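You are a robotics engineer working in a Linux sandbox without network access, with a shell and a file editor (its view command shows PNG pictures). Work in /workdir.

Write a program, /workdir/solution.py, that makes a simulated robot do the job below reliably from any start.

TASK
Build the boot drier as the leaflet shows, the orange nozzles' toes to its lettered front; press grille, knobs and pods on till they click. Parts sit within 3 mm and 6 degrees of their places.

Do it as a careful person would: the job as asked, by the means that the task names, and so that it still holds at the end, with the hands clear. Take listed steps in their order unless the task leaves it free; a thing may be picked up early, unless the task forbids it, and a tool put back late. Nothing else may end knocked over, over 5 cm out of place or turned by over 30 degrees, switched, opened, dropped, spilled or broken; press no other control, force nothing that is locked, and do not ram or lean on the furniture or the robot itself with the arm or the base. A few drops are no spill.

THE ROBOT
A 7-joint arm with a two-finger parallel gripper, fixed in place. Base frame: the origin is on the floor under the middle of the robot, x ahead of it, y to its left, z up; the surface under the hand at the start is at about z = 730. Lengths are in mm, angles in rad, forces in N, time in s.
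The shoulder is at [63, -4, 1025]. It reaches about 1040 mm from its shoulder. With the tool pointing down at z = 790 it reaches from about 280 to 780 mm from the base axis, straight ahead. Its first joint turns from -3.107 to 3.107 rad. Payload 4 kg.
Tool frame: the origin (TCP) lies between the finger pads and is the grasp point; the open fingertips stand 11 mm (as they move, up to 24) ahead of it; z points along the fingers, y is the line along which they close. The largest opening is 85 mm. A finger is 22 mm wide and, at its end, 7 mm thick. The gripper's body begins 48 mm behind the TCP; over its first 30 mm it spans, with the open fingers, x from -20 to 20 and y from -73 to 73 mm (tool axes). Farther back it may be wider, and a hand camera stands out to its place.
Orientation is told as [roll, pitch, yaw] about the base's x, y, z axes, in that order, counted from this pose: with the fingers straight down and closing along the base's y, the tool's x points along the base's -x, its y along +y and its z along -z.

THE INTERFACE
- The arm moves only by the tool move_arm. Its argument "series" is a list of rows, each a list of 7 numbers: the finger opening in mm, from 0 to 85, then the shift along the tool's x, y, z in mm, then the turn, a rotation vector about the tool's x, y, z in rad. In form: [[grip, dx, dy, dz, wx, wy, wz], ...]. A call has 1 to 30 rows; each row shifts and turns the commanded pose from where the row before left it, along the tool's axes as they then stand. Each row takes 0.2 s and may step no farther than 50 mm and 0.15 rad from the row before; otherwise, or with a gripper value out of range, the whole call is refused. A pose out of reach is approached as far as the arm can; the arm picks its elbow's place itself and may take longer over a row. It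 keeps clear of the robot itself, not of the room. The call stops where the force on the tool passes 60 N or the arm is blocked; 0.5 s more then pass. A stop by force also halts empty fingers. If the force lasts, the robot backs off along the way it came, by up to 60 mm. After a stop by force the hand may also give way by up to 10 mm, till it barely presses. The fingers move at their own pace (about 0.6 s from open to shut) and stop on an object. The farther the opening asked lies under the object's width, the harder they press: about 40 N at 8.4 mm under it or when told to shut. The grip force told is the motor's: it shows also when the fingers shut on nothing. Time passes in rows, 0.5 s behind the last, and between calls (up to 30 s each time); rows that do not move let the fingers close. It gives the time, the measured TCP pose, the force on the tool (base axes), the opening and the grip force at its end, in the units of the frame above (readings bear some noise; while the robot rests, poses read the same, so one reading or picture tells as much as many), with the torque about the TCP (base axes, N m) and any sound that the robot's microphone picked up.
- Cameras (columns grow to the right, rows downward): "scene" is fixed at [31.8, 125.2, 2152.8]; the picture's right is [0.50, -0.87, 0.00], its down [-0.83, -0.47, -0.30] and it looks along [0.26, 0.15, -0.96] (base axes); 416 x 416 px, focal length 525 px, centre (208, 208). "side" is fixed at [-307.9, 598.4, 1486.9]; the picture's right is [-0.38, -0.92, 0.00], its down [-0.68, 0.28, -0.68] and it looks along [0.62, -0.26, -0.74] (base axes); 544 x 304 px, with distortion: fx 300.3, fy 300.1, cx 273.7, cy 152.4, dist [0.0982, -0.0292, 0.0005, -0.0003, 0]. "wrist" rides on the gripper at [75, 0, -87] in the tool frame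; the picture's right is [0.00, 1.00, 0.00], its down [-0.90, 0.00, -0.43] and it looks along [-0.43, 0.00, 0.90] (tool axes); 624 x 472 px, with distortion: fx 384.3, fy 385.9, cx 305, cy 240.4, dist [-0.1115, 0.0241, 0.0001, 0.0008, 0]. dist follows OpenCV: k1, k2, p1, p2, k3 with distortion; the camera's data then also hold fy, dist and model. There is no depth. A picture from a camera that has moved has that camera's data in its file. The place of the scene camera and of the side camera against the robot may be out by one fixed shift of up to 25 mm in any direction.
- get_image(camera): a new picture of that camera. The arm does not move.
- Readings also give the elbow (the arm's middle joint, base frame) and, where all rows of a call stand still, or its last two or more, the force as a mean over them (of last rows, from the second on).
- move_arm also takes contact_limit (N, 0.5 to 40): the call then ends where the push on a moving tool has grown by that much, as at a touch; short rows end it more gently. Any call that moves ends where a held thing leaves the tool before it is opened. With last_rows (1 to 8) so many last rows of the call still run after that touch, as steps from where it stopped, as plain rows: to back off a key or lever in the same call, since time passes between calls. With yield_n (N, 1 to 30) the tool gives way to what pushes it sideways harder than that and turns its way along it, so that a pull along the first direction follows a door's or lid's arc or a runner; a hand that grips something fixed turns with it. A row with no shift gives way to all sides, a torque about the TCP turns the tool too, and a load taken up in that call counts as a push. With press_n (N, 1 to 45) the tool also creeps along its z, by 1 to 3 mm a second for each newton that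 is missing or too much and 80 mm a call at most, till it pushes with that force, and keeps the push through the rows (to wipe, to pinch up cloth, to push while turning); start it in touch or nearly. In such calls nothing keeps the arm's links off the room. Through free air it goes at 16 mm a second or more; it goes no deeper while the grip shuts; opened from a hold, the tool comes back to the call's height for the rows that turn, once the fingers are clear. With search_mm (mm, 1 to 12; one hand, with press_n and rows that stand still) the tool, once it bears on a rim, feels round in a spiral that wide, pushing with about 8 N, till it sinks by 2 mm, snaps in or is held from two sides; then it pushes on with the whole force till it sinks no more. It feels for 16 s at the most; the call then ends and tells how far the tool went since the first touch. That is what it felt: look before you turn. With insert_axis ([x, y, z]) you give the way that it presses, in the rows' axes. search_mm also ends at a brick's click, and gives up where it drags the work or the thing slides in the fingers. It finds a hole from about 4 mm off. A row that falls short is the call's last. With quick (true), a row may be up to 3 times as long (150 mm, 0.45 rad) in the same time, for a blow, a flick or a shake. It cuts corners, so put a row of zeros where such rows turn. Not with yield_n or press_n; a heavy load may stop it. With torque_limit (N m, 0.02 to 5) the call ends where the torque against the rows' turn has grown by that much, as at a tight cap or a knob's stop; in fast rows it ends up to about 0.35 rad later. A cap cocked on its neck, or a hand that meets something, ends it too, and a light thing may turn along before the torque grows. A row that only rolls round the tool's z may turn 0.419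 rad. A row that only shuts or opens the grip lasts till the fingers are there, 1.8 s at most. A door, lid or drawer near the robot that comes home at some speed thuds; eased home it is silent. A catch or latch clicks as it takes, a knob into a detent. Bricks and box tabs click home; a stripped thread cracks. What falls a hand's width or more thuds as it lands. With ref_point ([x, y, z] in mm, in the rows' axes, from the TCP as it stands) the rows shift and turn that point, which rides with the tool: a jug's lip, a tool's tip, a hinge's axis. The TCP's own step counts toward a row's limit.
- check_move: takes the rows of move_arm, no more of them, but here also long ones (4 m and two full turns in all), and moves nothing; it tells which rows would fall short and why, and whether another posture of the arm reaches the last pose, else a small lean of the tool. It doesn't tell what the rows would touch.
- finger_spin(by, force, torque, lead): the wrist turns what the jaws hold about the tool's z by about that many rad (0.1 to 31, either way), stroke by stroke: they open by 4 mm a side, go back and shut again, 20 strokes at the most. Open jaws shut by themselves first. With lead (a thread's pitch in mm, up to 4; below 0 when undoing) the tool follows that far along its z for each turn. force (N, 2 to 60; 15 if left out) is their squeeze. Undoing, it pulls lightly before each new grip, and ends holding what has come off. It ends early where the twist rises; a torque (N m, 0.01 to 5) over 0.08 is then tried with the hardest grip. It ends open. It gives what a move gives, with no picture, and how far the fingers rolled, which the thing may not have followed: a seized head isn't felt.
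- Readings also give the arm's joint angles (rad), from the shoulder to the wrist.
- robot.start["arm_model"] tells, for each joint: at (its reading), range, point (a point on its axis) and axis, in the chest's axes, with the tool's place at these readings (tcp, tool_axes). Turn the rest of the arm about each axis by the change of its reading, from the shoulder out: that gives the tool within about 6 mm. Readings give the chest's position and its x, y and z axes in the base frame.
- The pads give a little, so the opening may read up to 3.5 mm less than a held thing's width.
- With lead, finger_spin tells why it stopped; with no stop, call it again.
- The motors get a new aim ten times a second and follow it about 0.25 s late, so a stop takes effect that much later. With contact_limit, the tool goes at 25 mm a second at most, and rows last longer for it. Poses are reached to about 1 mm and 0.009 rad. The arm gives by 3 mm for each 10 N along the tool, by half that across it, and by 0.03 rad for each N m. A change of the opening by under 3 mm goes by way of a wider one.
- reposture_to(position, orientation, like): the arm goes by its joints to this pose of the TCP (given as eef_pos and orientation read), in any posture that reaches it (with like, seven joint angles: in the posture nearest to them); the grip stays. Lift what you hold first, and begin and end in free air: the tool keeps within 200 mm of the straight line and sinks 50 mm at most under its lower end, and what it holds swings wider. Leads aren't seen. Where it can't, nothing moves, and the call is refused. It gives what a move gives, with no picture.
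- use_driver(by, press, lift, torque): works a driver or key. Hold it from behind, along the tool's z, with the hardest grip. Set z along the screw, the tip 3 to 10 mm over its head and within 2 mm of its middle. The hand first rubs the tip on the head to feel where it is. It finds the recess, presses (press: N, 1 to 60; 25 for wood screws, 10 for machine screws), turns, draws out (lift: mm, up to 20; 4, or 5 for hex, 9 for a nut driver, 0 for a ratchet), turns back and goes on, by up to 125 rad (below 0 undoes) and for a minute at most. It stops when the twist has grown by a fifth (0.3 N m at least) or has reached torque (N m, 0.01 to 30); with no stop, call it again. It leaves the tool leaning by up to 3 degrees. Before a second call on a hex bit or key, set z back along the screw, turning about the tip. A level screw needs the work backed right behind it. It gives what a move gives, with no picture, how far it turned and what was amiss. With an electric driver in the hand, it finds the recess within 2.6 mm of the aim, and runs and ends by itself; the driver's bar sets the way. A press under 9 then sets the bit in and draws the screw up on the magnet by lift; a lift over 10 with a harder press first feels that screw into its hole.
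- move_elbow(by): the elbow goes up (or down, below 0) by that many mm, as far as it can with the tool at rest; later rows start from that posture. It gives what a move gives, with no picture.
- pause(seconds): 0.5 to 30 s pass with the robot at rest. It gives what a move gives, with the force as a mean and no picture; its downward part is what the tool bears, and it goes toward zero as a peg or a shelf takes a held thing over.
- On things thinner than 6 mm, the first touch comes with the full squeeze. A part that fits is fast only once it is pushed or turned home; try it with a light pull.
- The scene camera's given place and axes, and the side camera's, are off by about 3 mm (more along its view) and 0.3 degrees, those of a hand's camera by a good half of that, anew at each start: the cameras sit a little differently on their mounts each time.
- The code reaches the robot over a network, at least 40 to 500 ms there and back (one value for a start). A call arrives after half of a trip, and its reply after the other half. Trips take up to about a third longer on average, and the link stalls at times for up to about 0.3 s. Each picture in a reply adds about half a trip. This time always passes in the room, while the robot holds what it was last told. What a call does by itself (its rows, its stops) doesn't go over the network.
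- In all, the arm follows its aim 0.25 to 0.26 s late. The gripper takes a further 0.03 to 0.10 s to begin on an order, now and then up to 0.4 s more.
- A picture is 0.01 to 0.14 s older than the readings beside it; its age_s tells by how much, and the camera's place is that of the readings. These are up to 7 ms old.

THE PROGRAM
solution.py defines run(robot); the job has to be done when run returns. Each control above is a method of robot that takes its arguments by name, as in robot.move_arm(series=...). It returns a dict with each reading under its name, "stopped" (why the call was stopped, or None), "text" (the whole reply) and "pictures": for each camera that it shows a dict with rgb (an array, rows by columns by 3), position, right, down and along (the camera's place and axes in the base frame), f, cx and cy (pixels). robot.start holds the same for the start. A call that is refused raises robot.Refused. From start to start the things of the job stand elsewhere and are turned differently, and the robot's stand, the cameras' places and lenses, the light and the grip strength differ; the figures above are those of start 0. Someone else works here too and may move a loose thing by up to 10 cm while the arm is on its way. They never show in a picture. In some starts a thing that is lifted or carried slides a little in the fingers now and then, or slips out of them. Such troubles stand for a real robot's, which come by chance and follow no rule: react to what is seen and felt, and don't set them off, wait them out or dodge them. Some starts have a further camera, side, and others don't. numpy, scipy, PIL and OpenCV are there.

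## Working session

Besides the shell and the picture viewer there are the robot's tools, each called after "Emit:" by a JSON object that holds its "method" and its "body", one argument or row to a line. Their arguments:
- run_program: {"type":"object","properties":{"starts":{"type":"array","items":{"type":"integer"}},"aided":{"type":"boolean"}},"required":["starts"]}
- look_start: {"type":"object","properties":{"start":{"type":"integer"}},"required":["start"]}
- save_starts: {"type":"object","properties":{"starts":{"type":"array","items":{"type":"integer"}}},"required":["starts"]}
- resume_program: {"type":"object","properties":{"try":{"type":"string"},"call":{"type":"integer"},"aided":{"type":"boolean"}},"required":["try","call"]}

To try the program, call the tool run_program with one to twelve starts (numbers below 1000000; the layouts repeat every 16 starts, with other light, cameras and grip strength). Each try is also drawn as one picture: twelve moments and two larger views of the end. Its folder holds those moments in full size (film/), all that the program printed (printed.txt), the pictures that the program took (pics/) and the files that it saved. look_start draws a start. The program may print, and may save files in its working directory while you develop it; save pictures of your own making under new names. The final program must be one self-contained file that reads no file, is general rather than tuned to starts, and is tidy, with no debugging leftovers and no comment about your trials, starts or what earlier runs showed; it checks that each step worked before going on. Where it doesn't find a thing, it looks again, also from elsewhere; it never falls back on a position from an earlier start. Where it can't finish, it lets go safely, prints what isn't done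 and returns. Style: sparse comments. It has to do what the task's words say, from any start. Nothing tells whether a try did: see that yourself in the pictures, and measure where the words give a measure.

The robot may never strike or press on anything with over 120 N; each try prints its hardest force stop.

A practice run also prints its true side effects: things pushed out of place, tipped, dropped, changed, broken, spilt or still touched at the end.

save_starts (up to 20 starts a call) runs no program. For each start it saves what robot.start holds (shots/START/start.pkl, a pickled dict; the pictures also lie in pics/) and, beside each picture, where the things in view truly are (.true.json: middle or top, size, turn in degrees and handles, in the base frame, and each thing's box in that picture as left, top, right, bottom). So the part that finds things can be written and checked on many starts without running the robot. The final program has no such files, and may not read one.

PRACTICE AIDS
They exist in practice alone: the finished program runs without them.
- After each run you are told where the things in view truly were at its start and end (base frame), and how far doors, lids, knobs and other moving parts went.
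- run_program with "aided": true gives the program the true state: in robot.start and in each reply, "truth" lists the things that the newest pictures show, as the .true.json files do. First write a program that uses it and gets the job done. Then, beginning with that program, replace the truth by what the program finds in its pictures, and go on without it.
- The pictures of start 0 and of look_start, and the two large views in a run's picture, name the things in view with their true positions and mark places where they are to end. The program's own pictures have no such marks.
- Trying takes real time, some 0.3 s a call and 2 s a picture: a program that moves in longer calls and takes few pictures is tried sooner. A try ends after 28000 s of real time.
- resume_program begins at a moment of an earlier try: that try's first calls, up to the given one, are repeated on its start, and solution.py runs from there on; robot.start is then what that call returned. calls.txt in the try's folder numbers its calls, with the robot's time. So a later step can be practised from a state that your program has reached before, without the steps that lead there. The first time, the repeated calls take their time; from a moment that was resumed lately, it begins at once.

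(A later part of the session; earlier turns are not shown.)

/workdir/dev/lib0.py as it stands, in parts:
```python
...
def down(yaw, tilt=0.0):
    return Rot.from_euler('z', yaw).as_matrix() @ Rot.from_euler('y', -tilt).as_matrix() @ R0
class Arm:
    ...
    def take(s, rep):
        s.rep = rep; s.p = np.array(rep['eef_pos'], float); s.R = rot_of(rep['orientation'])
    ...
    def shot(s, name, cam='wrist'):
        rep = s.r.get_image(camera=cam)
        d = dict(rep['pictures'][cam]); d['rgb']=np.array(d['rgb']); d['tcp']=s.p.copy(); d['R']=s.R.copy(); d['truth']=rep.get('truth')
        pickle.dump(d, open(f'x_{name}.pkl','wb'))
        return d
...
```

View /workdir/v/b.png

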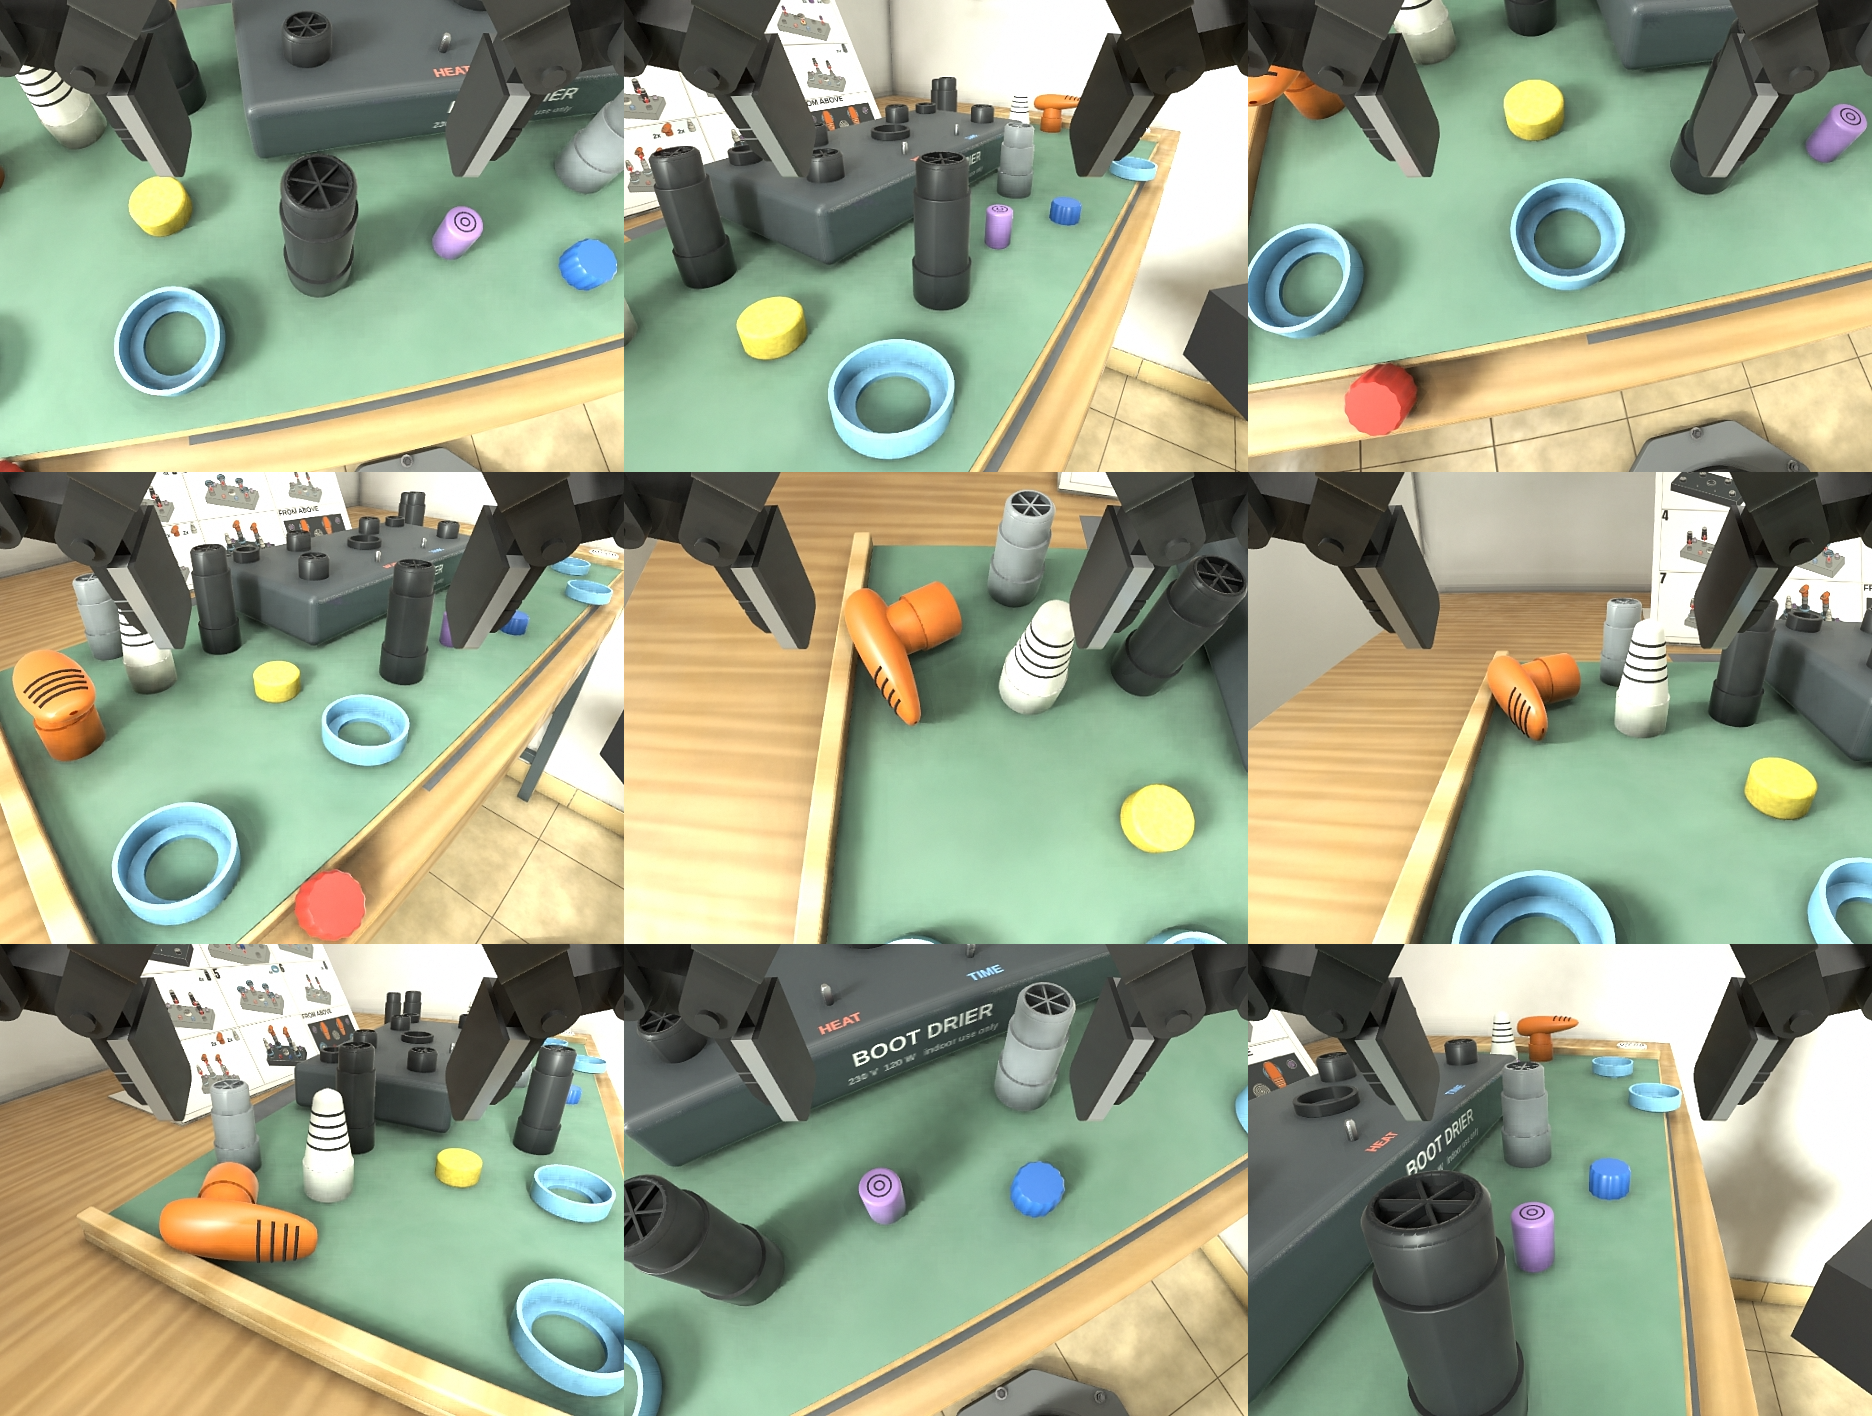

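View /workdir/v/a.png

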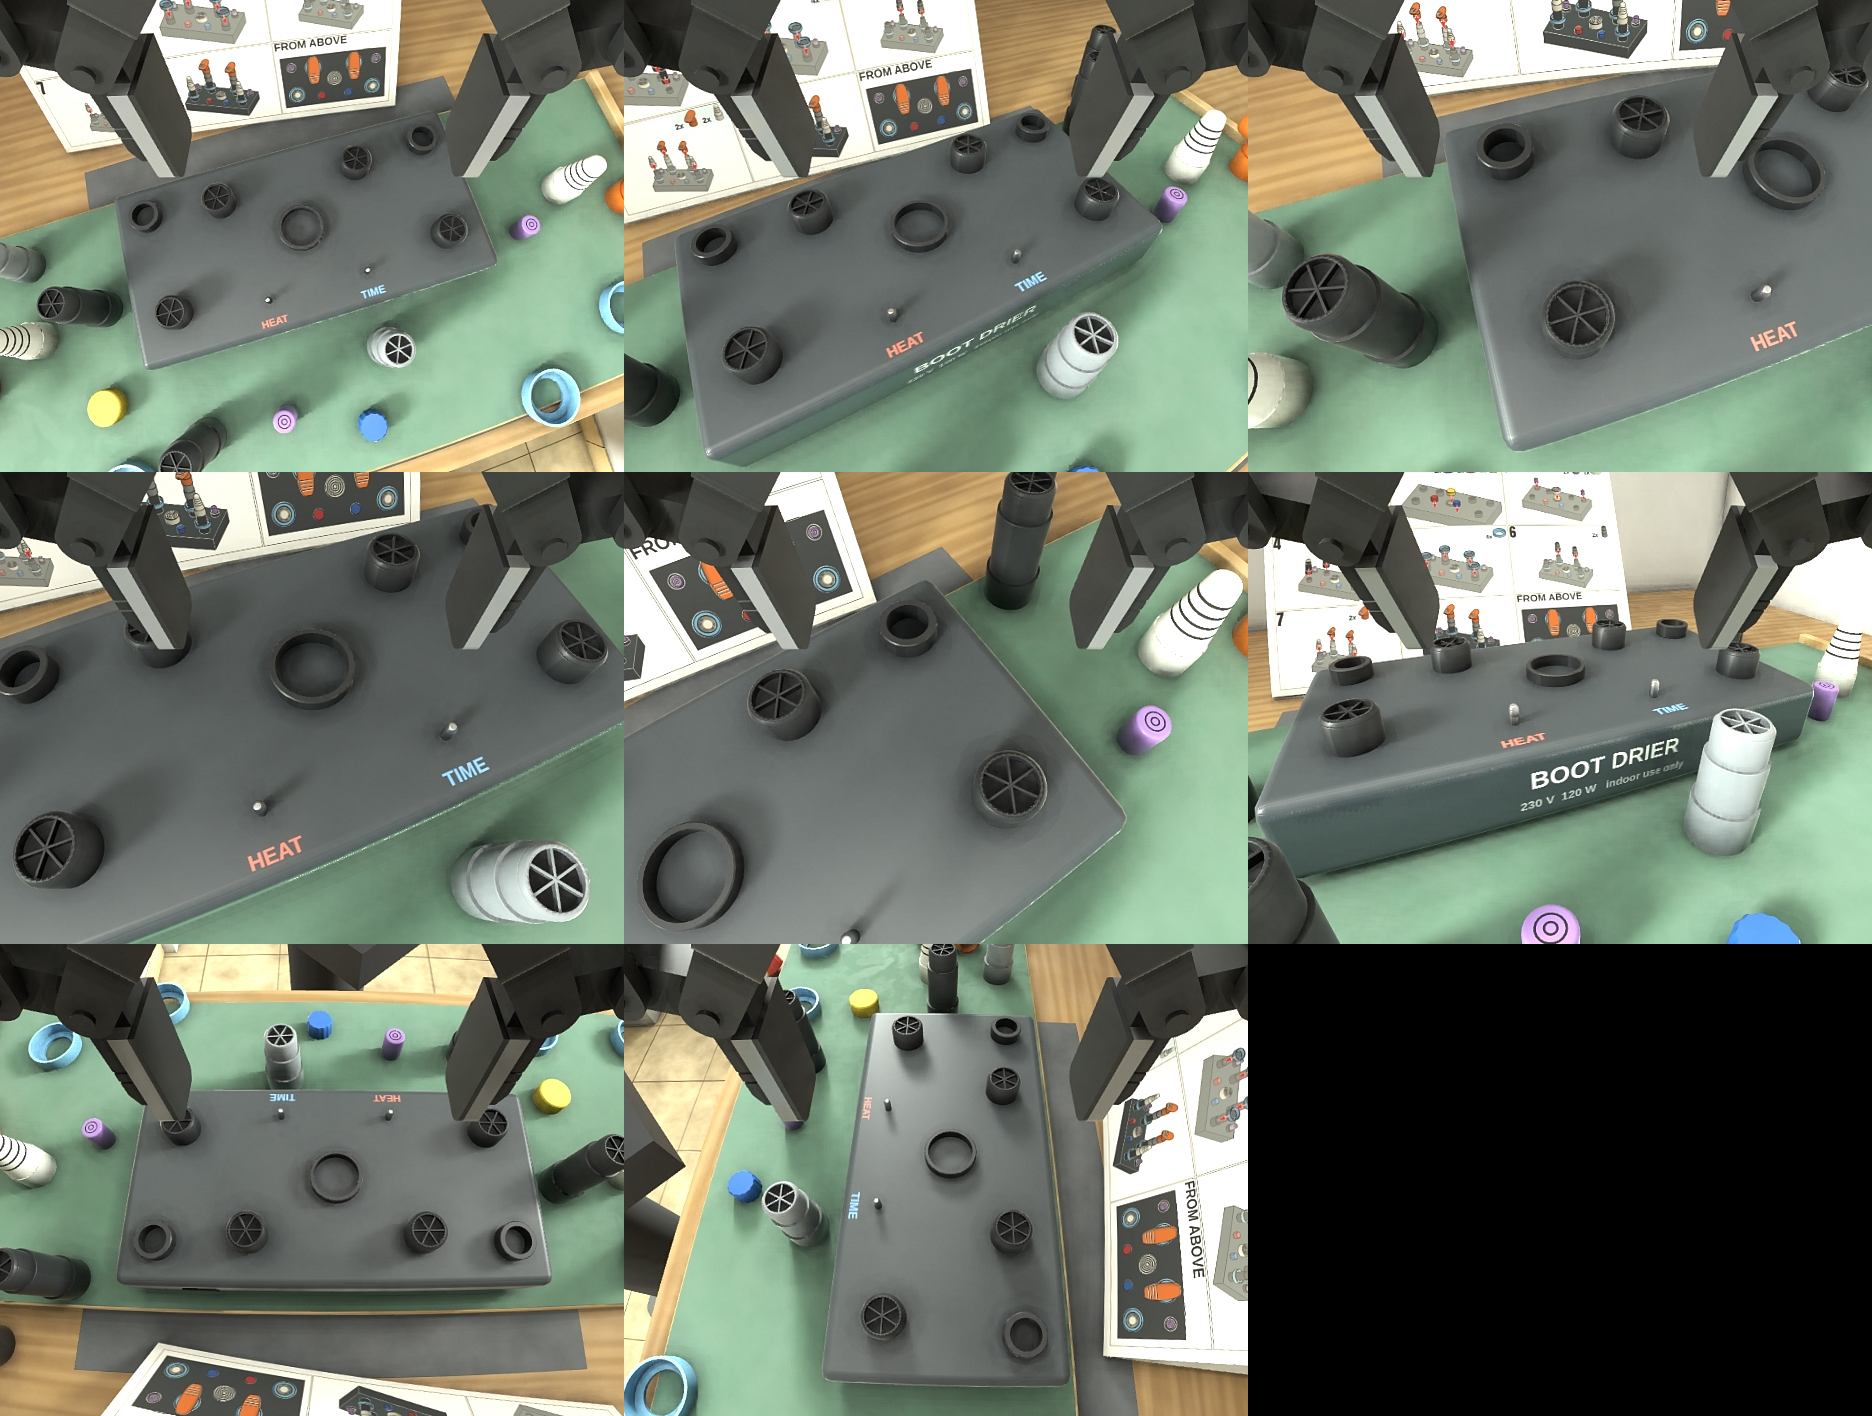

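View /workdir/v/c.png

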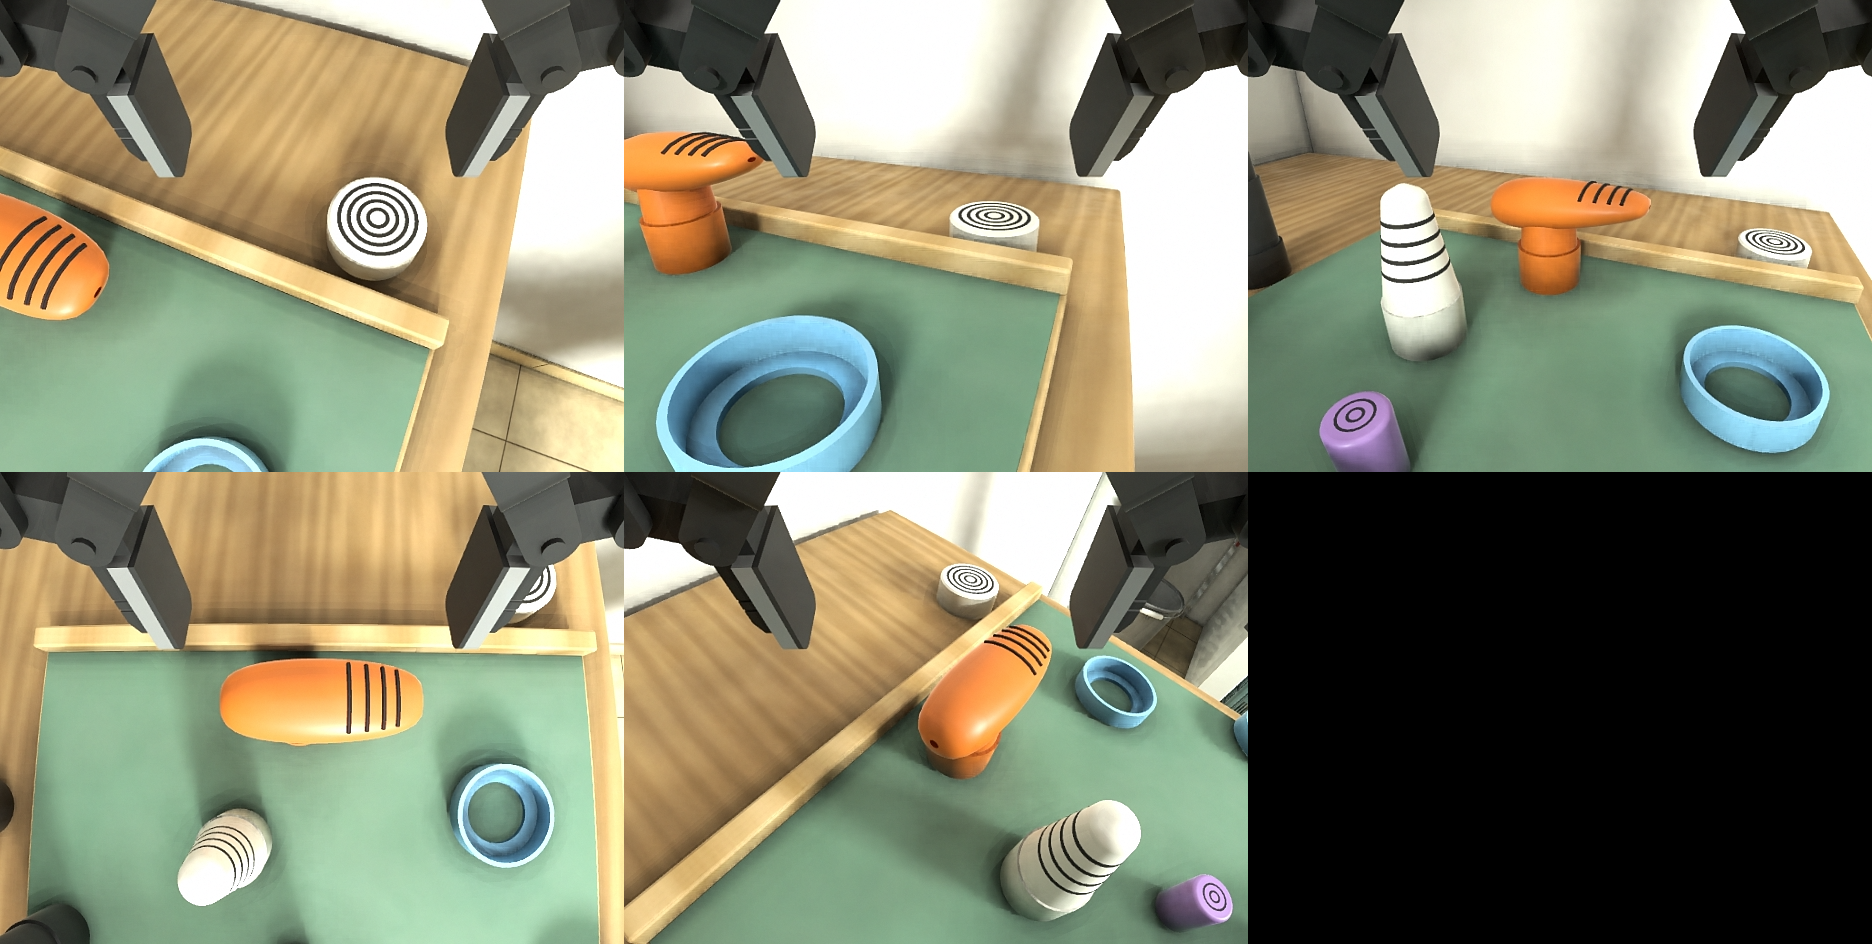

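```bash
cd /workdir
cat > dev/vis0.py <<'EOF'
import numpy as np, cv2, pickle
from scipy.spatial.transform import Rotation as Rot
from scipy.optimize import least_squares
from scipy.ndimage import map_coordinates
class View:
    def __init__(s, d):
        s.rgb=d['rgb']; s.C0=np.array(d['position'],float)
        M=np.array([d['right'],d['down'],d['along']],float); u,_,vt=np.linalg.svd(M); s.M0=u@vt
        s.f=np.array([d['f'],d.get('fy',d['f'])]); s.c=np.array([d['cx'],d['cy']]); s.k=np.array(d.get('dist',[0]*5),float)
        s.cal(np.zeros(6)); s.d=d
        s.img=cv2.GaussianBlur(s.rgb.astype(np.float32),(0,0),0.6)
    def cal(s,e):
        s.C=s.C0+s.M0.T@e[:3]; s.M=Rot.from_rotvec(e[3:6]/1000).as_matrix()@s.M0
    def proj(s,P):
        q=(P-s.C)@s.M.T; z=np.maximum(q[...,2],1); x=q[...,0]/z; y=q[...,1]/z; r2=np.minimum(x*x+y*y,2.0)
        k1,k2,p1,p2,k3=s.k; g=1+r2*(k1+r2*(k2+r2*k3))
        return np.stack([x*g+2*p1*x*y+p2*(r2+2*x*x), y*g+p1*(r2+2*y*y)+2*p2*x*y],-1)*s.f+s.c
    def ray(s,uv):
        K=np.array([[s.f[0],0,s.c[0]],[0,s.f[1],s.c[1]],[0,0,1]])
        n=cv2.undistortPointsIter(np.array(uv,float).reshape(-1,1,2),K,s.k,None,None,(3,30,1e-9)).reshape(-1,2)
        return np.c_[n,np.ones(len(n))]@s.M
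    def onplane(s,uv,z):
        d=s.ray(uv); return s.C+d*((z-s.C[2])/d[:,2])[:,None]
def load(run,n): return View(pickle.load(open(f'/workdir/runs/{run}/x_{n}.pkl','rb')))
def ortho(v,o,u,w,us,ws):
    P=o+us[None,:,None]*u+ws[:,None,None]*w
    m=v.proj(P).astype(np.float32); return cv2.remap(v.rgb,m[...,0],m[...,1],cv2.INTER_CUBIC)
EOF
cat > dev/t1.py <<'EOF'
from vis0 import *
V={n:load('004_start0',n) for n in ['base0','base1','base2','base3','base4','base5','base6','base7']}
def un(p,col,row): return [623-(p[0]-624*col),471-(p[1]-472*row)]
def tri(obs):
    A=np.zeros((3,3));b=np.zeros(3)
    for n,uv in obs:
        d=V[n].ray([uv])[0];d/=np.linalg.norm(d);Pm=np.eye(3)-np.outer(d,d);A+=Pm;b+=Pm@V[n].C
    X=np.linalg.solve(A,b); return X.round(1),[ (V[n].proj(X)-uv).round(1).tolist() for n,uv in obs]
print('heat shaft',tri([('base0',un((267,299),0,0)),('base2',un((1766,290),2,0)),('base3',un((259,805),0,1)),('base5',un((1514,706),2,1)),('base6',un((390,1112),0,2)),('base7',un((887,1102),1,2))]))
print('time shaft',tri([('base0',un((368,269),0,0)),('base3',un((452,727),0,1)),('base5',un((1655,681),2,1)),('base6',un((280,1111),0,2)),('base7',un((877,1201),1,2))]))
print('heat txt',tri([('base0',un((274,321),0,0)),('base2',un((1774,337),2,0)),('base3',un((275,853),0,1)),('base5',un((1523,740),2,1)),('base6',un((387,1098),0,2))]))
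print('FL',tri([('base0',un((171,312),0,0)),('base2',un((1578,315),2,0)),('base3',un((45,848),0,1)),('base5',un((1347,712),2,1)),('base7',un((907,1026),1,2))]))
print('FR',tri([('base0',un((452,228),0,0)),('base4',un((1012,787),1,1)),('base3',un((582,639),0,1)),('base7',un((883,1316),1,2))]))
print('BL',tri([('base0',un((217,197),0,0)),('base2',un((1638,112),2,0)),('base6',un((428,1229),0,2)),('base7',un((1003,1080),1,2))]))
print('BR',tri([('base0',un((356,159),0,0)),('base4',un((779,697),1,1)),('base6',un((245,1228),0,2)),('base7',un((1012,1229),1,2))]))
print('podL',tri([('base0',un((145,215),0,0)),('base2',un((1504,147),2,0)),('base6',un((516,1241),0,2)),('base7',un((1006,1028),1,2))]))
print('podR',tri([('base0',un((421,137),0,0)),('base4',un((909,622),1,1)),('base6',un((153,1239),0,2)),('base7',un((1026,1336),1,2))]))
print('ring',tri([('base0',un((303,226),0,0)),('base3',un((312,663),0,1)),('base5',un((1556,663),2,1)),('base6',un((335,1176),0,2)),('base7',un((950,1151),1,2))]))
EOF
cd dev; python3 t1.py
```

```text
heat shaft (array([352.8, 414.3, 805.3]), [[-0.6, 0.8], [-1.9, -0.4], [1.5, -0.6], [1.2, -1.0], [0.4, 0.1], [-0.2, 0.4]])
time shaft (array([420.5, 346.6, 805.5]), [[0.3, 0.5], [-0.1, 0.2], [0.0, -0.3], [0.1, 0.1], [0.6, -0.0]])
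heat txt (array([338. , 400.5, 794.9]), [[0.1, 0.7], [-1.9, -0.3], [0.8, -0.8], [0.5, -0.7], [0.0, -0.1]])
FL (array([300.1, 484.5, 813. ]), [[0.9, 1.1], [-1.1, -1.8], [-0.6, -0.5], [-0.5, -0.2], [0.0, 0.2]])
FR (array([491.3, 294.3, 813.2]), [[0.2, 0.7], [1.2, 2.2], [-0.6, -1.8], [1.2, 0.2]])
BL (array([411.4, 504.7, 812.8]), [[1.0, 0.5], [-3.9, -3.7], [-0.2, -0.9], [-1.1, 1.2]])
BR (array([510.2, 405.1, 812.1]), [[-0.3, 0.6], [-0.2, -1.2], [0.1, -0.4], [0.4, 0.4]])
podL (array([363.6, 562.7, 802.9]), [[0.8, 0.9], [-1.3, -1.5], [-0.1, 0.3], [-0.0, -0.1]])
podR (array([569.1, 357.9, 803.4]), [[-1.1, 0.7], [1.3, -2.1], [0.5, -0.5], [0.4, 0.6]])
ring (array([427.8, 420.8, 803.2]), [[1.5, 0.9], [-1.1, 0.1], [-0.3, -0.7], [0.2, 1.3], [-0.3, -0.3]])
```

```bash
cd /workdir/dev; cat >> vis0.py <<'EOF'

N=64
A=np.arange(N)*2*np.pi/N; CIRC=np.c_[np.cos(A),np.sin(A),np.zeros(N)]
def ring(r,z,c=(0,0)): return CIRC*r+[c[0],c[1],z]
def lathe(prof,c=(0,0)): return np.vstack([ring(r,z,c) for r,z in prof])
def finger_mask(v):
    m=np.zeros((472,624),np.uint8)
    cv2.fillPoly(m,[np.array([[0,385],[60,372],[95,335],[135,290],[170,290],[185,340],[180,445],[140,445],[120,472],[0,472]]),np.array([[624,385],[555,372],[520,335],[475,290],[435,290],[425,340],[430,445],[470,445],[490,472],[624,472]])],1)
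    return m
FM=finger_mask(None)
def contour(v,pieces,curves,step=3.0,union=True):
    """returns list of (kind,idx,i,j,t), normals"""
    hulls=[];out=[]
    for P in pieces:
        uv=v.proj(P); h=cv2.convexHull(uv.astype(np.float32),returnPoints=False)[:,0]; hulls.append((uv,h))
    base=np.cumsum([0]+[len(P) for P in pieces+curves]); I=[];J=[];T=[];Nn=[]
    for k,P in enumerate(pieces+curves):
        if k<len(pieces): uv,h=hulls[k]
        else: uv=v.proj(P);h=np.arange(len(P))
        a=h;b=np.roll(h,-1);e=uv[b]-uv[a];L=np.hypot(*e.T)+1e-9;cs=np.r_[0,np.cumsum(L)]
        if cs[-1]>5000: continue
        s=np.arange(0,cs[-1],step); seg=np.searchsorted(cs,s,'right')-1; t=(s-cs[seg])/L[seg]
        p=uv[a[seg]]+e[seg]*t[:,None]; n=np.c_[e[seg,1],-e[seg,0]]/L[seg,None]
        n*=np.sign(((p-uv[h].mean(0))*n).sum(1))[:,None]
        ok=(p[:,0]>8)&(p[:,0]<615)&(p[:,1]>8)&(p[:,1]<463)
        ok[ok]&=FM[p[ok,1].astype(int),p[ok,0].astype(int)]==0
        if k<len(pieces):
            for m,(uv2,h2) in enumerate(hulls):
                if m==k: continue
                poly=uv2[h2].astype(np.float32)
                if (poly.min(0)>p.max(0)+2).any() or (poly.max(0)<p.min(0)-2).any(): continue
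                ok&=np.array([cv2.pointPolygonTest(poly,(float(x),float(y)),True)<-0.5 for x,y in p])
        I+=list(base[k]+a[seg][ok]);J+=list(base[k]+b[seg][ok]);T+=list(t[ok]);Nn+=list(n[ok])
    return np.array(I,int),np.array(J,int),np.array(T),np.array(Nn).reshape(-1,2)
def edges(v,p,n,rng,minG=3):
    s=np.arange(-rng-1,rng+1.01,0.25); tg=np.c_[-n[:,1],n[:,0]]
    acc=0
    for o in (-1,0,1):
        q=(p+tg*o)[:,None]+s[None,:,None]*n[:,None]
        acc=acc+np.stack([map_coordinates(v.img[...,c],[q[...,1],q[...,0]],order=1,mode='nearest') for c in range(3)],-1)/3
    g=np.linalg.norm(acc[:,8:]-acc[:,:-8],axis=2)/2; s=s[4:-4]
    k=(g*np.exp(-0.5*(s/rng/0.8)**2)).argmax(1); gm=g[np.arange(len(k)),k]
    w=np.maximum(g-0.7*gm[:,None],0)*(np.abs(s-s[k][:,None])<1.5)
    return (w*s).sum(1)/(w.sum(1)+1e-9), gm>minG
def fit(build,x0,views,sig,cal=None,calsig=None,rngs=(8,5,3,2,2),minG=3,verbose=True):
    names=list(x0); x=np.array([x0[k] for k in names],float); sg=np.array([sig.get(k,sig['*']) for k in names])
    cal=np.zeros(6) if cal is None else cal.copy(); cal0=cal.copy(); cs=np.full(6,1e-4) if calsig is None else np.array(calsig); xi=x.copy()
    for rng in rngs:
        pcs,cur=build(dict(zip(names,x))); P=np.vstack(pcs+cur); obs=[]
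        for v in views:
            v.cal(cal); I,J,T,n=contour(v,pcs,cur)
            if len(I)==0: continue
            p=v.proj(P[I]*(1-T[:,None])+P[J]*T[:,None]); d,ok=edges(v,p,n,rng,minG)
            obs.append((v,I[ok],J[ok],T[ok,None],n[ok],(p+n*d[:,None])[ok]))
        def res(y):
            pcs,cur=build(dict(zip(names,y[6:]))); P=np.vstack(pcs+cur); r=[]
            for v,I,J,T,n,q in obs:
                v.cal(y[:6]); r.append(((v.proj(P[I]*(1-T)+P[J]*T)-q)*n).sum(1))
            return np.concatenate(r)
        y=np.r_[cal,x]
        for it in range(4):
            r=res(y); Jm=np.stack([(res(y+np.eye(len(y))[i]*1e-3)-r)/1e-3 for i in range(len(y))],1)
            w=1/(1+(r/(rng/4))**2)**2
            Pr=np.diag(1/np.r_[cs,sg]**2); H=Jm.T@(Jm*w[:,None])+Pr
            y=y-np.linalg.solve(H,Jm.T@(w*r)+Pr@(y-np.r_[cal0,xi]))
        cal=y[:6];x=y[6:]; r=res(y)
    sd=np.sqrt(np.diag(np.linalg.inv(H)))
    if verbose: print('n',len(r),'med',np.median(np.abs(r)).round(2),'cal',cal.round(2),'\n ',', '.join(f'{k}={a:.2f}({b:.2f})' for k,a,b in zip(names,x,sd[6:])))
    return dict(zip(names,x)),cal
def draw(v,pcs,cur,size=400,pad=12,box=None):
    P=np.vstack(pcs+cur); I,J,T,n=contour(v,pcs,cur,2.0); p=v.proj(P[I]*(1-T[:,None])+P[J]*T[:,None])
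    if len(p)==0: return np.zeros((size,size,3),np.uint8)
    c=(p.max(0)+p.min(0))/2; h=(p.max(0)-p.min(0)).max()/2+pad; k=size/2/h
    im=cv2.warpAffine(v.rgb[...,::-1].copy(),np.array([[-k,0,size/2+k*c[0]],[0,-k,size/2+k*c[1]]]),(size,size),flags=cv2.INTER_CUBIC)
    for q in size/2-(p-c)*k: cv2.circle(im,tuple(np.round(q).astype(int)),1,(255,0,255),-1)
    return im
def sheet(ims,n,out):
    ims=list(ims)
    while len(ims)%n: ims.append(ims[0]*0)
    cv2.imwrite(out,np.vstack([np.hstack(ims[i:i+n]) for i in range(0,len(ims),n)]))
EOF
cat > t2.py <<'EOF'
from vis0 import *
V={n:load('004_start0',n) for n in ['base0','base1','base2','base3','base4','base5','base6','base7','pod1','cup1','riser0']}
def build(q):
    R=Rot.from_euler('z',q['yaw'],degrees=True).as_matrix(); o=np.array([q['x'],q['y'],q['z']]); pcs=[];cur=[]
    for s in (-1,1):
        for c in ((s*q['fx'],q['fy']),(s*q['bx'],q['by'])):
            pcs.append(lathe([(q['sr'],0),(q['sr'],q['sh']-1.5),(q['sr']-1.2,q['sh'])],c)); cur.append(ring(q['si'],q['sh'],c))
        c=(s*q['px'],q['py']); pcs.append(lathe([(q['pr'],0),(q['pr'],q['ph'])],c)); cur.append(ring(q['pi'],q['ph'],c))
        c=(s*q['kx'],q['ky']); pcs.append(lathe([(q['kr'],0),(q['kr'],q['kh']-1),(q['kr']-1,q['kh'])],c))
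    pcs.append(lathe([(q['rr'],0),(q['rr'],q['rh'])])); cur.append(ring(q['ri'],q['rh']))
    return [p@R.T+o for p in pcs],[p@R.T+o for p in cur]
x0=dict(x=427.8,y=420.8,z=794,yaw=-45,fx=135,fy=-45,bx=70,by=47.5,px=145,py=55,kx=48,ky=-57.6,sr=15.5,sh=19,si=13,pr=15.5,ph=9,pi=11.5,kr=2.5,kh=12,rr=22,rh=9,ri=19)
vs=[V[n] for n in V if n.startswith('base')]
q,cal=fit(build,x0,vs,{'*':3},calsig=[2,2,2,3,3,3],rngs=(4,3,3,2,2,2))
pcs,cur=build(q); ims=[]
for n,k in [('base2',0),('base3',0),('base5',0),('base7',4),('base2',2),('base4',6),('base5',2),('base7',6),('base3',8),('base5',8),('base3',3),('base5',3)]:
    ci={0:0,4:3,2:2,6:5,8:6}.get(k); ims.append(draw(V[n],[pcs[k]],[cur[ci]] if ci is not None else [],300,6))
sheet(ims,4,'../v/a.png')
pickle.dump((q,cal),open('base0.pkl','wb'))
EOF
python3 t2.py
```

```text
n 4361 med 0.4 cal [ 0.14 -0.47 -2.07  3.49  0.84 -1.84] 
  x=427.10(0.05), y=421.45(0.05), z=795.37(0.13), yaw=-44.97(0.02), fx=134.90(0.05), fy=-45.13(0.07), bx=70.07(0.06), by=48.10(0.09), px=145.00(0.06), py=55.00(0.09), kx=48.04(0.11), ky=-58.59(0.13), sr=15.29(0.03), sh=19.46(0.10), si=12.71(0.04), pr=14.93(0.06), ph=12.41(0.12), pi=11.26(0.05), kr=2.19(0.09), kh=12.00(0.39), rr=21.73(0.06), rh=9.30(0.12), ri=18.92(0.04)
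```

View /workdir/v/a.png

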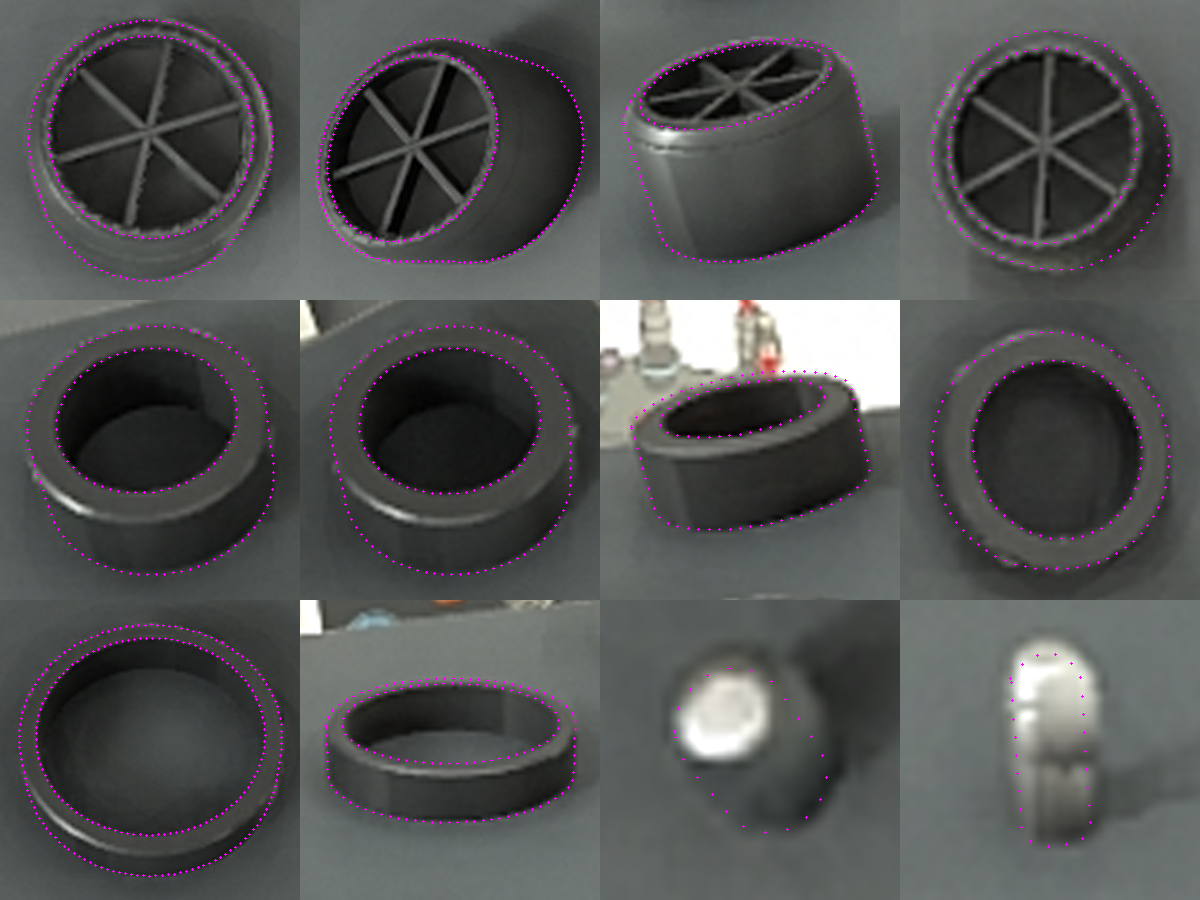

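```bash
cd /workdir/dev; cat > t3.py <<'EOF'
from vis0 import *
import glob
V={n:load('004_start0',n) for n in [f.split('x_')[1][:-4] for f in glob.glob('../runs/004_start0/x_*.pkl')]}
_,cal=pickle.load(open('base0.pkl','rb'))
for v in V.values(): v.cal(cal)
ims=[]
def do(name,mk,x0,vs,show=2,sig={}):
    def build(q):
        pcs,cur=mk(q); o=np.array([q['x'],q['y'],q['z']]); return [p+o for p in pcs],[p+o for p in cur]
    print(name); q,_=fit(build,x0,[V[n] for n in vs],{'*':3,**sig},cal,rngs=(6,4,3,2,2,2),minG=5)
    for n in vs[:show]: ims.append(draw(V[n],*build(q),300,6))
pipe=lambda q:([lathe([(q['r0'],0),(q['r0'],q['h0'])]),lathe([(q['r1'],q['h0']),(q['r1'],q['h1'])]),lathe([(q['r2'],q['h1']),(q['r2'],q['h2']-1.5),(q['r2']-1.2,q['h2'])])],[ring(q['ri'],q['h2'])])
do('riser',pipe,dict(x=202,y=408,z=742,r0=19.4,h0=26,r1=17.5,h1=75,r2=15.5,h2=95,ri=12.7),['riser1','riser0','cup1','pod1','pod0','boot2'])
do('ext',pipe,dict(x=370,y=291,z=742,r0=19.4,h0=26,r1=17.5,h1=55,r2=15.5,h2=75,ri=12.7),['base5','pod1','pod0','base1','base3','base7'],1)
do('cone',lambda q:([lathe([(q['r0'],0),(q['r0'],q['h0'])]),lathe([(q['r1'],q['h0']),(q['r2'],q['h2']),(q['r3'],q['h3']),(q['r4'],q['h4'])])],[]),dict(x=629,y=183,z=742,r0=19.4,h0=26,r1=18.5,r2=11,h2=73,r3=8,h3=79,r4=3,h4=82),['boot3','boot5','boot4','base4','base1'],2,{'h3':.1,'r4':.1})
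do('cup',lambda q:([lathe([(q['r'],0),(q['r'],q['h'])])],[ring(q['ri'],q['h'])]),dict(x=117,y=449,z=742,r=29,h=16,ri=26.5),['riser1','cup0','riser0','cup1'],1)
do('cuphole',lambda q:([],[ring(q['ri'],q['h'])]),dict(x=117,y=449,z=742,h=4,ri=18.3),['cup0','riser0'],1,{'z':.01})
cyl=lambda q:([lathe([(q['r']-q['c0'],0),(q['r'],q['c0']),(q['r'],q['h']-q['c']),(q['r']-q['c'],q['h'])])],[])
do('filter',cyl,dict(x=175,y=513,z=742,r=18.5,h=18,c=1,c0=1),['riser1','cup0','riser0','cup1','boot0','boot1'],1)
do('pod',cyl,dict(x=260,y=348,z=742,r=11,h=32,c=1,c0=1),['pod1','pod0','riser0','riser1','cup0'],1)
P=V['pod0'].onplane([[623-(1038-624),471-(1186-944)]],758)[0]; print(P)
do('blue',cyl,dict(x=P[0],y=P[1],z=742,r=14,h=20,c=1,c0=1),['pod1','pod0','riser1','base0','base7','base6'],1)
P=V['gr0'].onplane([[623-376,471-216]],755)[0]; print(P)
do('grille',cyl,dict(x=P[0],y=P[1],z=730,r=25,h=25,c=1,c0=0.5),['gr0','boot5'],2,{'z':.1})
sheet(ims,4,'../v/a.png')
EOF
python3 t3.py
```

```text
riser
n 984 med 0.53 cal [ 0.14 -0.47 -2.07  3.49  0.84 -1.84] 
  x=201.03(0.05), y=408.87(0.03), z=741.31(0.17), r0=19.48(0.07), h0=24.96(0.61), r1=17.22(0.03), h1=74.49(0.32), r2=15.30(0.05), h2=94.49(0.17), ri=11.95(0.04)
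ext
n 804 med 0.29 cal [ 0.14 -0.47 -2.07  3.49  0.84 -1.84] 
  x=369.16(0.06), y=291.28(0.04), z=741.36(0.21), r0=19.37(0.07), h0=25.14(0.93), r1=17.54(0.08), h1=53.63(0.53), r2=15.24(0.07), h2=74.07(0.21), ri=11.91(0.05)
cone
n 538 med 0.28 cal [ 0.14 -0.47 -2.07  3.49  0.84 -1.84] 
  x=627.61(0.05), y=183.96(0.04), z=741.35(0.18), r0=19.41(0.06), h0=25.31(0.60), r1=18.42(0.15), r2=9.98(0.11), h2=75.57(0.35), r3=7.28(0.24), h3=78.99(0.10), r4=3.00(0.10), h4=80.95(0.29)
cup
n 837 med 0.19 cal [ 0.14 -0.47 -2.07  3.49  0.84 -1.84] 
  x=116.10(0.05), y=449.82(0.04), z=743.18(0.15), r=29.02(0.04), h=13.70(0.17), ri=26.31(0.04)
cuphole
n 135 med 0.09 cal [ 0.14 -0.47 -2.07  3.49  0.84 -1.84] 
  x=116.03(0.09), y=449.69(0.14), z=742.00(0.01), h=1.87(0.34), ri=18.11(0.06)
filter
n 383 med 0.19 cal [ 0.14 -0.47 -2.07  3.49  0.84 -1.84] 
  x=174.53(0.10), y=514.30(0.07), z=742.12(0.99), r=18.11(0.07), h=16.93(1.07), c=1.36(0.54), c0=0.54(1.09)
pod
n 268 med 0.27 cal [ 0.14 -0.47 -2.07  3.49  0.84 -1.84] 
  x=259.73(0.14), y=348.57(0.07), z=740.92(1.45), r=10.83(0.07), h=32.18(1.52), c=1.85(0.75), c0=1.61(1.50)
[290.97333478 268.29319959 758.        ]
blue
n 236 med 0.32 cal [ 0.14 -0.47 -2.07  3.49  0.84 -1.84] 
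  x=293.20(0.14), y=267.99(0.12), z=740.55(0.78), r=13.96(0.12), h=18.56(0.96), c=1.43(0.81), c0=0.72(1.03)
[621.27482718 -57.201388   755.        ]
grille
n 172 med 0.2 cal [ 0.14 -0.47 -2.07  3.49  0.84 -1.84] 
  x=621.57(0.18), y=-58.72(0.18), z=729.98(0.10), r=26.05(0.17), h=20.67(0.98), c=0.68(1.25), c0=-0.40(0.26)
```

View /workdir/v/a.png

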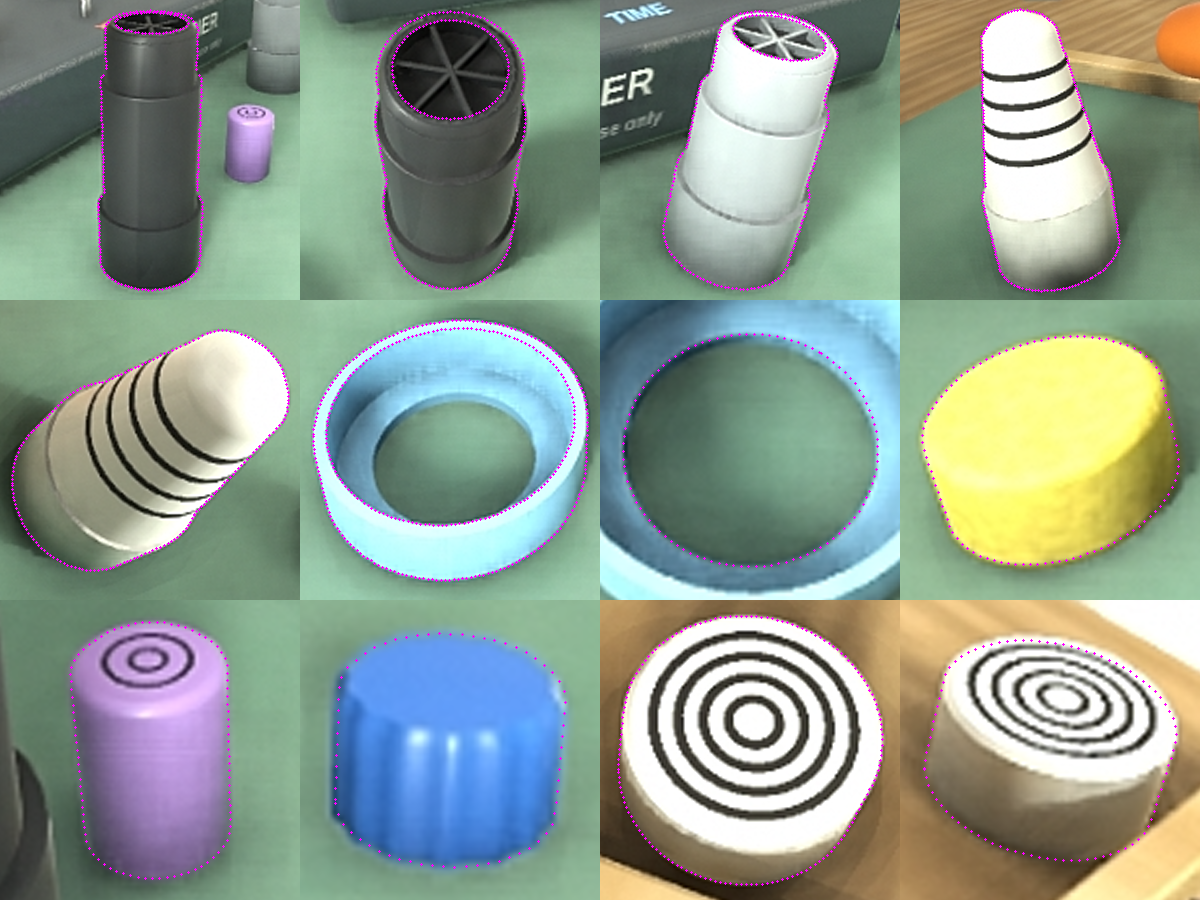

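```bash
cd /workdir/dev; cat > t4.py <<'EOF'
from vis0 import *
import glob
V={n:load('004_start0',n) for n in [f.split('x_')[1][:-4] for f in glob.glob('../runs/004_start0/x_*.pkl')]}
_,cal=pickle.load(open('base0.pkl','rb'))
for v in V.values(): v.cal(cal)
T=np.array([0,0.03,0.1,0.22,0.4,0.6,0.78,0.9,0.97,1])
def mk(q):
    head=[]
    for i,t in enumerate(T):
        head.append(np.c_[np.full(N,q['x0']+t*96),CIRC[:,0]*q[f'w{i}'],q[f'z{i}']+CIRC[:,1]*q[f'h{i}']])
    return [lathe([(19.5,0),(19.5,25)]),lathe([(q['r'],25),(q['r'],50)]),np.vstack(head)]
x0=dict(x=659,y=105,z=741.4,yaw=-135,r=17.5,x0=-35, x2=112,y2=651,yaw2=-135,lx=150,ly=700,lz=761,a=0,b=0,c=0)
for i,(w,h,z) in enumerate(zip([4,10,15,18.5,20.5,20,17.5,14,9,4],[3,7,11,13.5,14,12.5,10,7.5,4.5,2],[53,53,53,53,53,52,51,50,50,50])): x0.update({f'w{i}':w,f'h{i}':h,f'z{i}':z})
def build(q):
    R=Rot.from_euler('z',q['yaw'],degrees=True).as_matrix(); return [p@R.T+[q['x'],q['y'],q['z']] for p in mk(q)],[]
vs=['boot3','boot4','boot5','gr0','gr1']
for k in 'x2 y2 yaw2 lx ly lz a b c'.split(): x0.pop(k)
q,_=fit(build,x0,[V[n] for n in vs+['riser1','pod1']],{'*':2,'z':.1},cal,rngs=(10,8,6,4,3,2,2,2),minG=5,verbose=False)
print({k:round(v,1) for k,v in q.items() if len(k)!=2 or k=='x0'})
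for a in 'whz': print(a,[round(float(q[f'{a}{i}']),1) for i in range(10)])
sheet([draw(V[n],*build(q),400,6) for n in vs+['pod1']],3,'../v/a.png')
EOF
python3 t4.py
cd ..; cat dev/lib0.py > solution.py; cat >> solution.py <<'EOF'
def run(robot):
    a = Arm(robot)
    cp, cR = a.p.copy(), a.R.copy()
    def mv(p,R,still=0,step=45,grip=85,**kw):
        nonlocal cp,cR
        rows=a.rows(p,R,grip,step,cp,cR)+[[grip,0,0,0,0,0,0]]*still
        t=time.time(); rep=robot.move_arm(series=rows,**kw); a.take(rep); cp,cR=np.array(p,float),R
        show('mv %d'%len(rows),rep,time.time()-t); return rep
    def show(s,rep,dt=0):
        a.take(rep); print(s,'err',(a.p-cp).round(1),(Rot.from_matrix(a.R@cR.T).as_rotvec()*1000).round(0),rep['stopped'],'F',rep['ft_force'],'t',rep['t'],'op',rep['opening'],rep['finger_force'],'dt %.1f'%dt)
    for p,yaw,st in [([450,100,950],-1,0),([200,500,950],0,0),([400,400,900],-2,1),([400,400,960],-2,2),([410,400,960],-2,0),([411,400,960],-2,0),([411,401,960],-2,0),([411,401,900],-2.3,3),([740,300,900],-2.3,3)]:
        mv(p,down(yaw),st)
        for i in range(2): show('  pause',robot.pause(seconds=0.5))
    mv([500,340,880],down(-2.35),1,grip=0)
    rep=mv([500,340,780],down(-2.35),0,grip=0,step=5,contact_limit=5); print(rep['text'])
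    show('  pause',robot.pause(seconds=0.5))
    rep=robot.move_arm(series=[[0,0,0,0,0,0,0]]*2); show('zero',rep)
    rep=robot.move_arm(series=[[0,0,0,-10,0,0,0]]+[[0,0,0,0,0,0,0]]*2); show('up10',rep)
    rep=robot.move_arm(series=[[0,0,0,8,0,0,0]]+[[0,0,0,0,0,0,0]]*10,press_n=20); show('press',rep); print(rep['text'])
    rep=robot.move_arm(series=[[0,0,0,0,0,0,0]]*2); show('zero',rep)
    rep=robot.move_arm(series=[[0,0,0,-20,0,0,0]]+[[0,0,0,0,0,0,0]]*2); show('up20',rep)
    for g in (85,70,60,50,40,30,20,10):
        rep=robot.move_arm(series=[[g,0,0,-1,0,0,0]]+[[g,0,0,0,0,0,0]]*4); show('g%d'%g,rep); a.shot('g%d'%g)
    print(robot.check_move(series=[[85,-600,0,0,0,0,0]])) 
    print(robot.check_move(series=[[85,0,0,-100,0,0,0],[85,0,0,0,0,0,3.5]])) 
    t=time.time(); a.shot('q'); print(time.time()-t)
EOF
```

```text
{'x': np.float64(657.1), 'y': np.float64(105.2), 'z': np.float64(741.4), 'yaw': np.float64(-134.8), 'r': np.float64(17.1), 'x0': np.float64(-35.9)}
w [4.0, 12.0, 16.2, 19.1, 20.3, 20.0, 18.1, 13.5, 7.9, 6.5]
h [2.9, 7.0, 13.6, 14.9, 13.7, 14.0, 13.3, 7.8, 5.0, 4.5]
z [52.7, 50.6, 49.4, 50.1, 51.7, 52.5, 52.8, 50.3, 50.1, 53.3]
```

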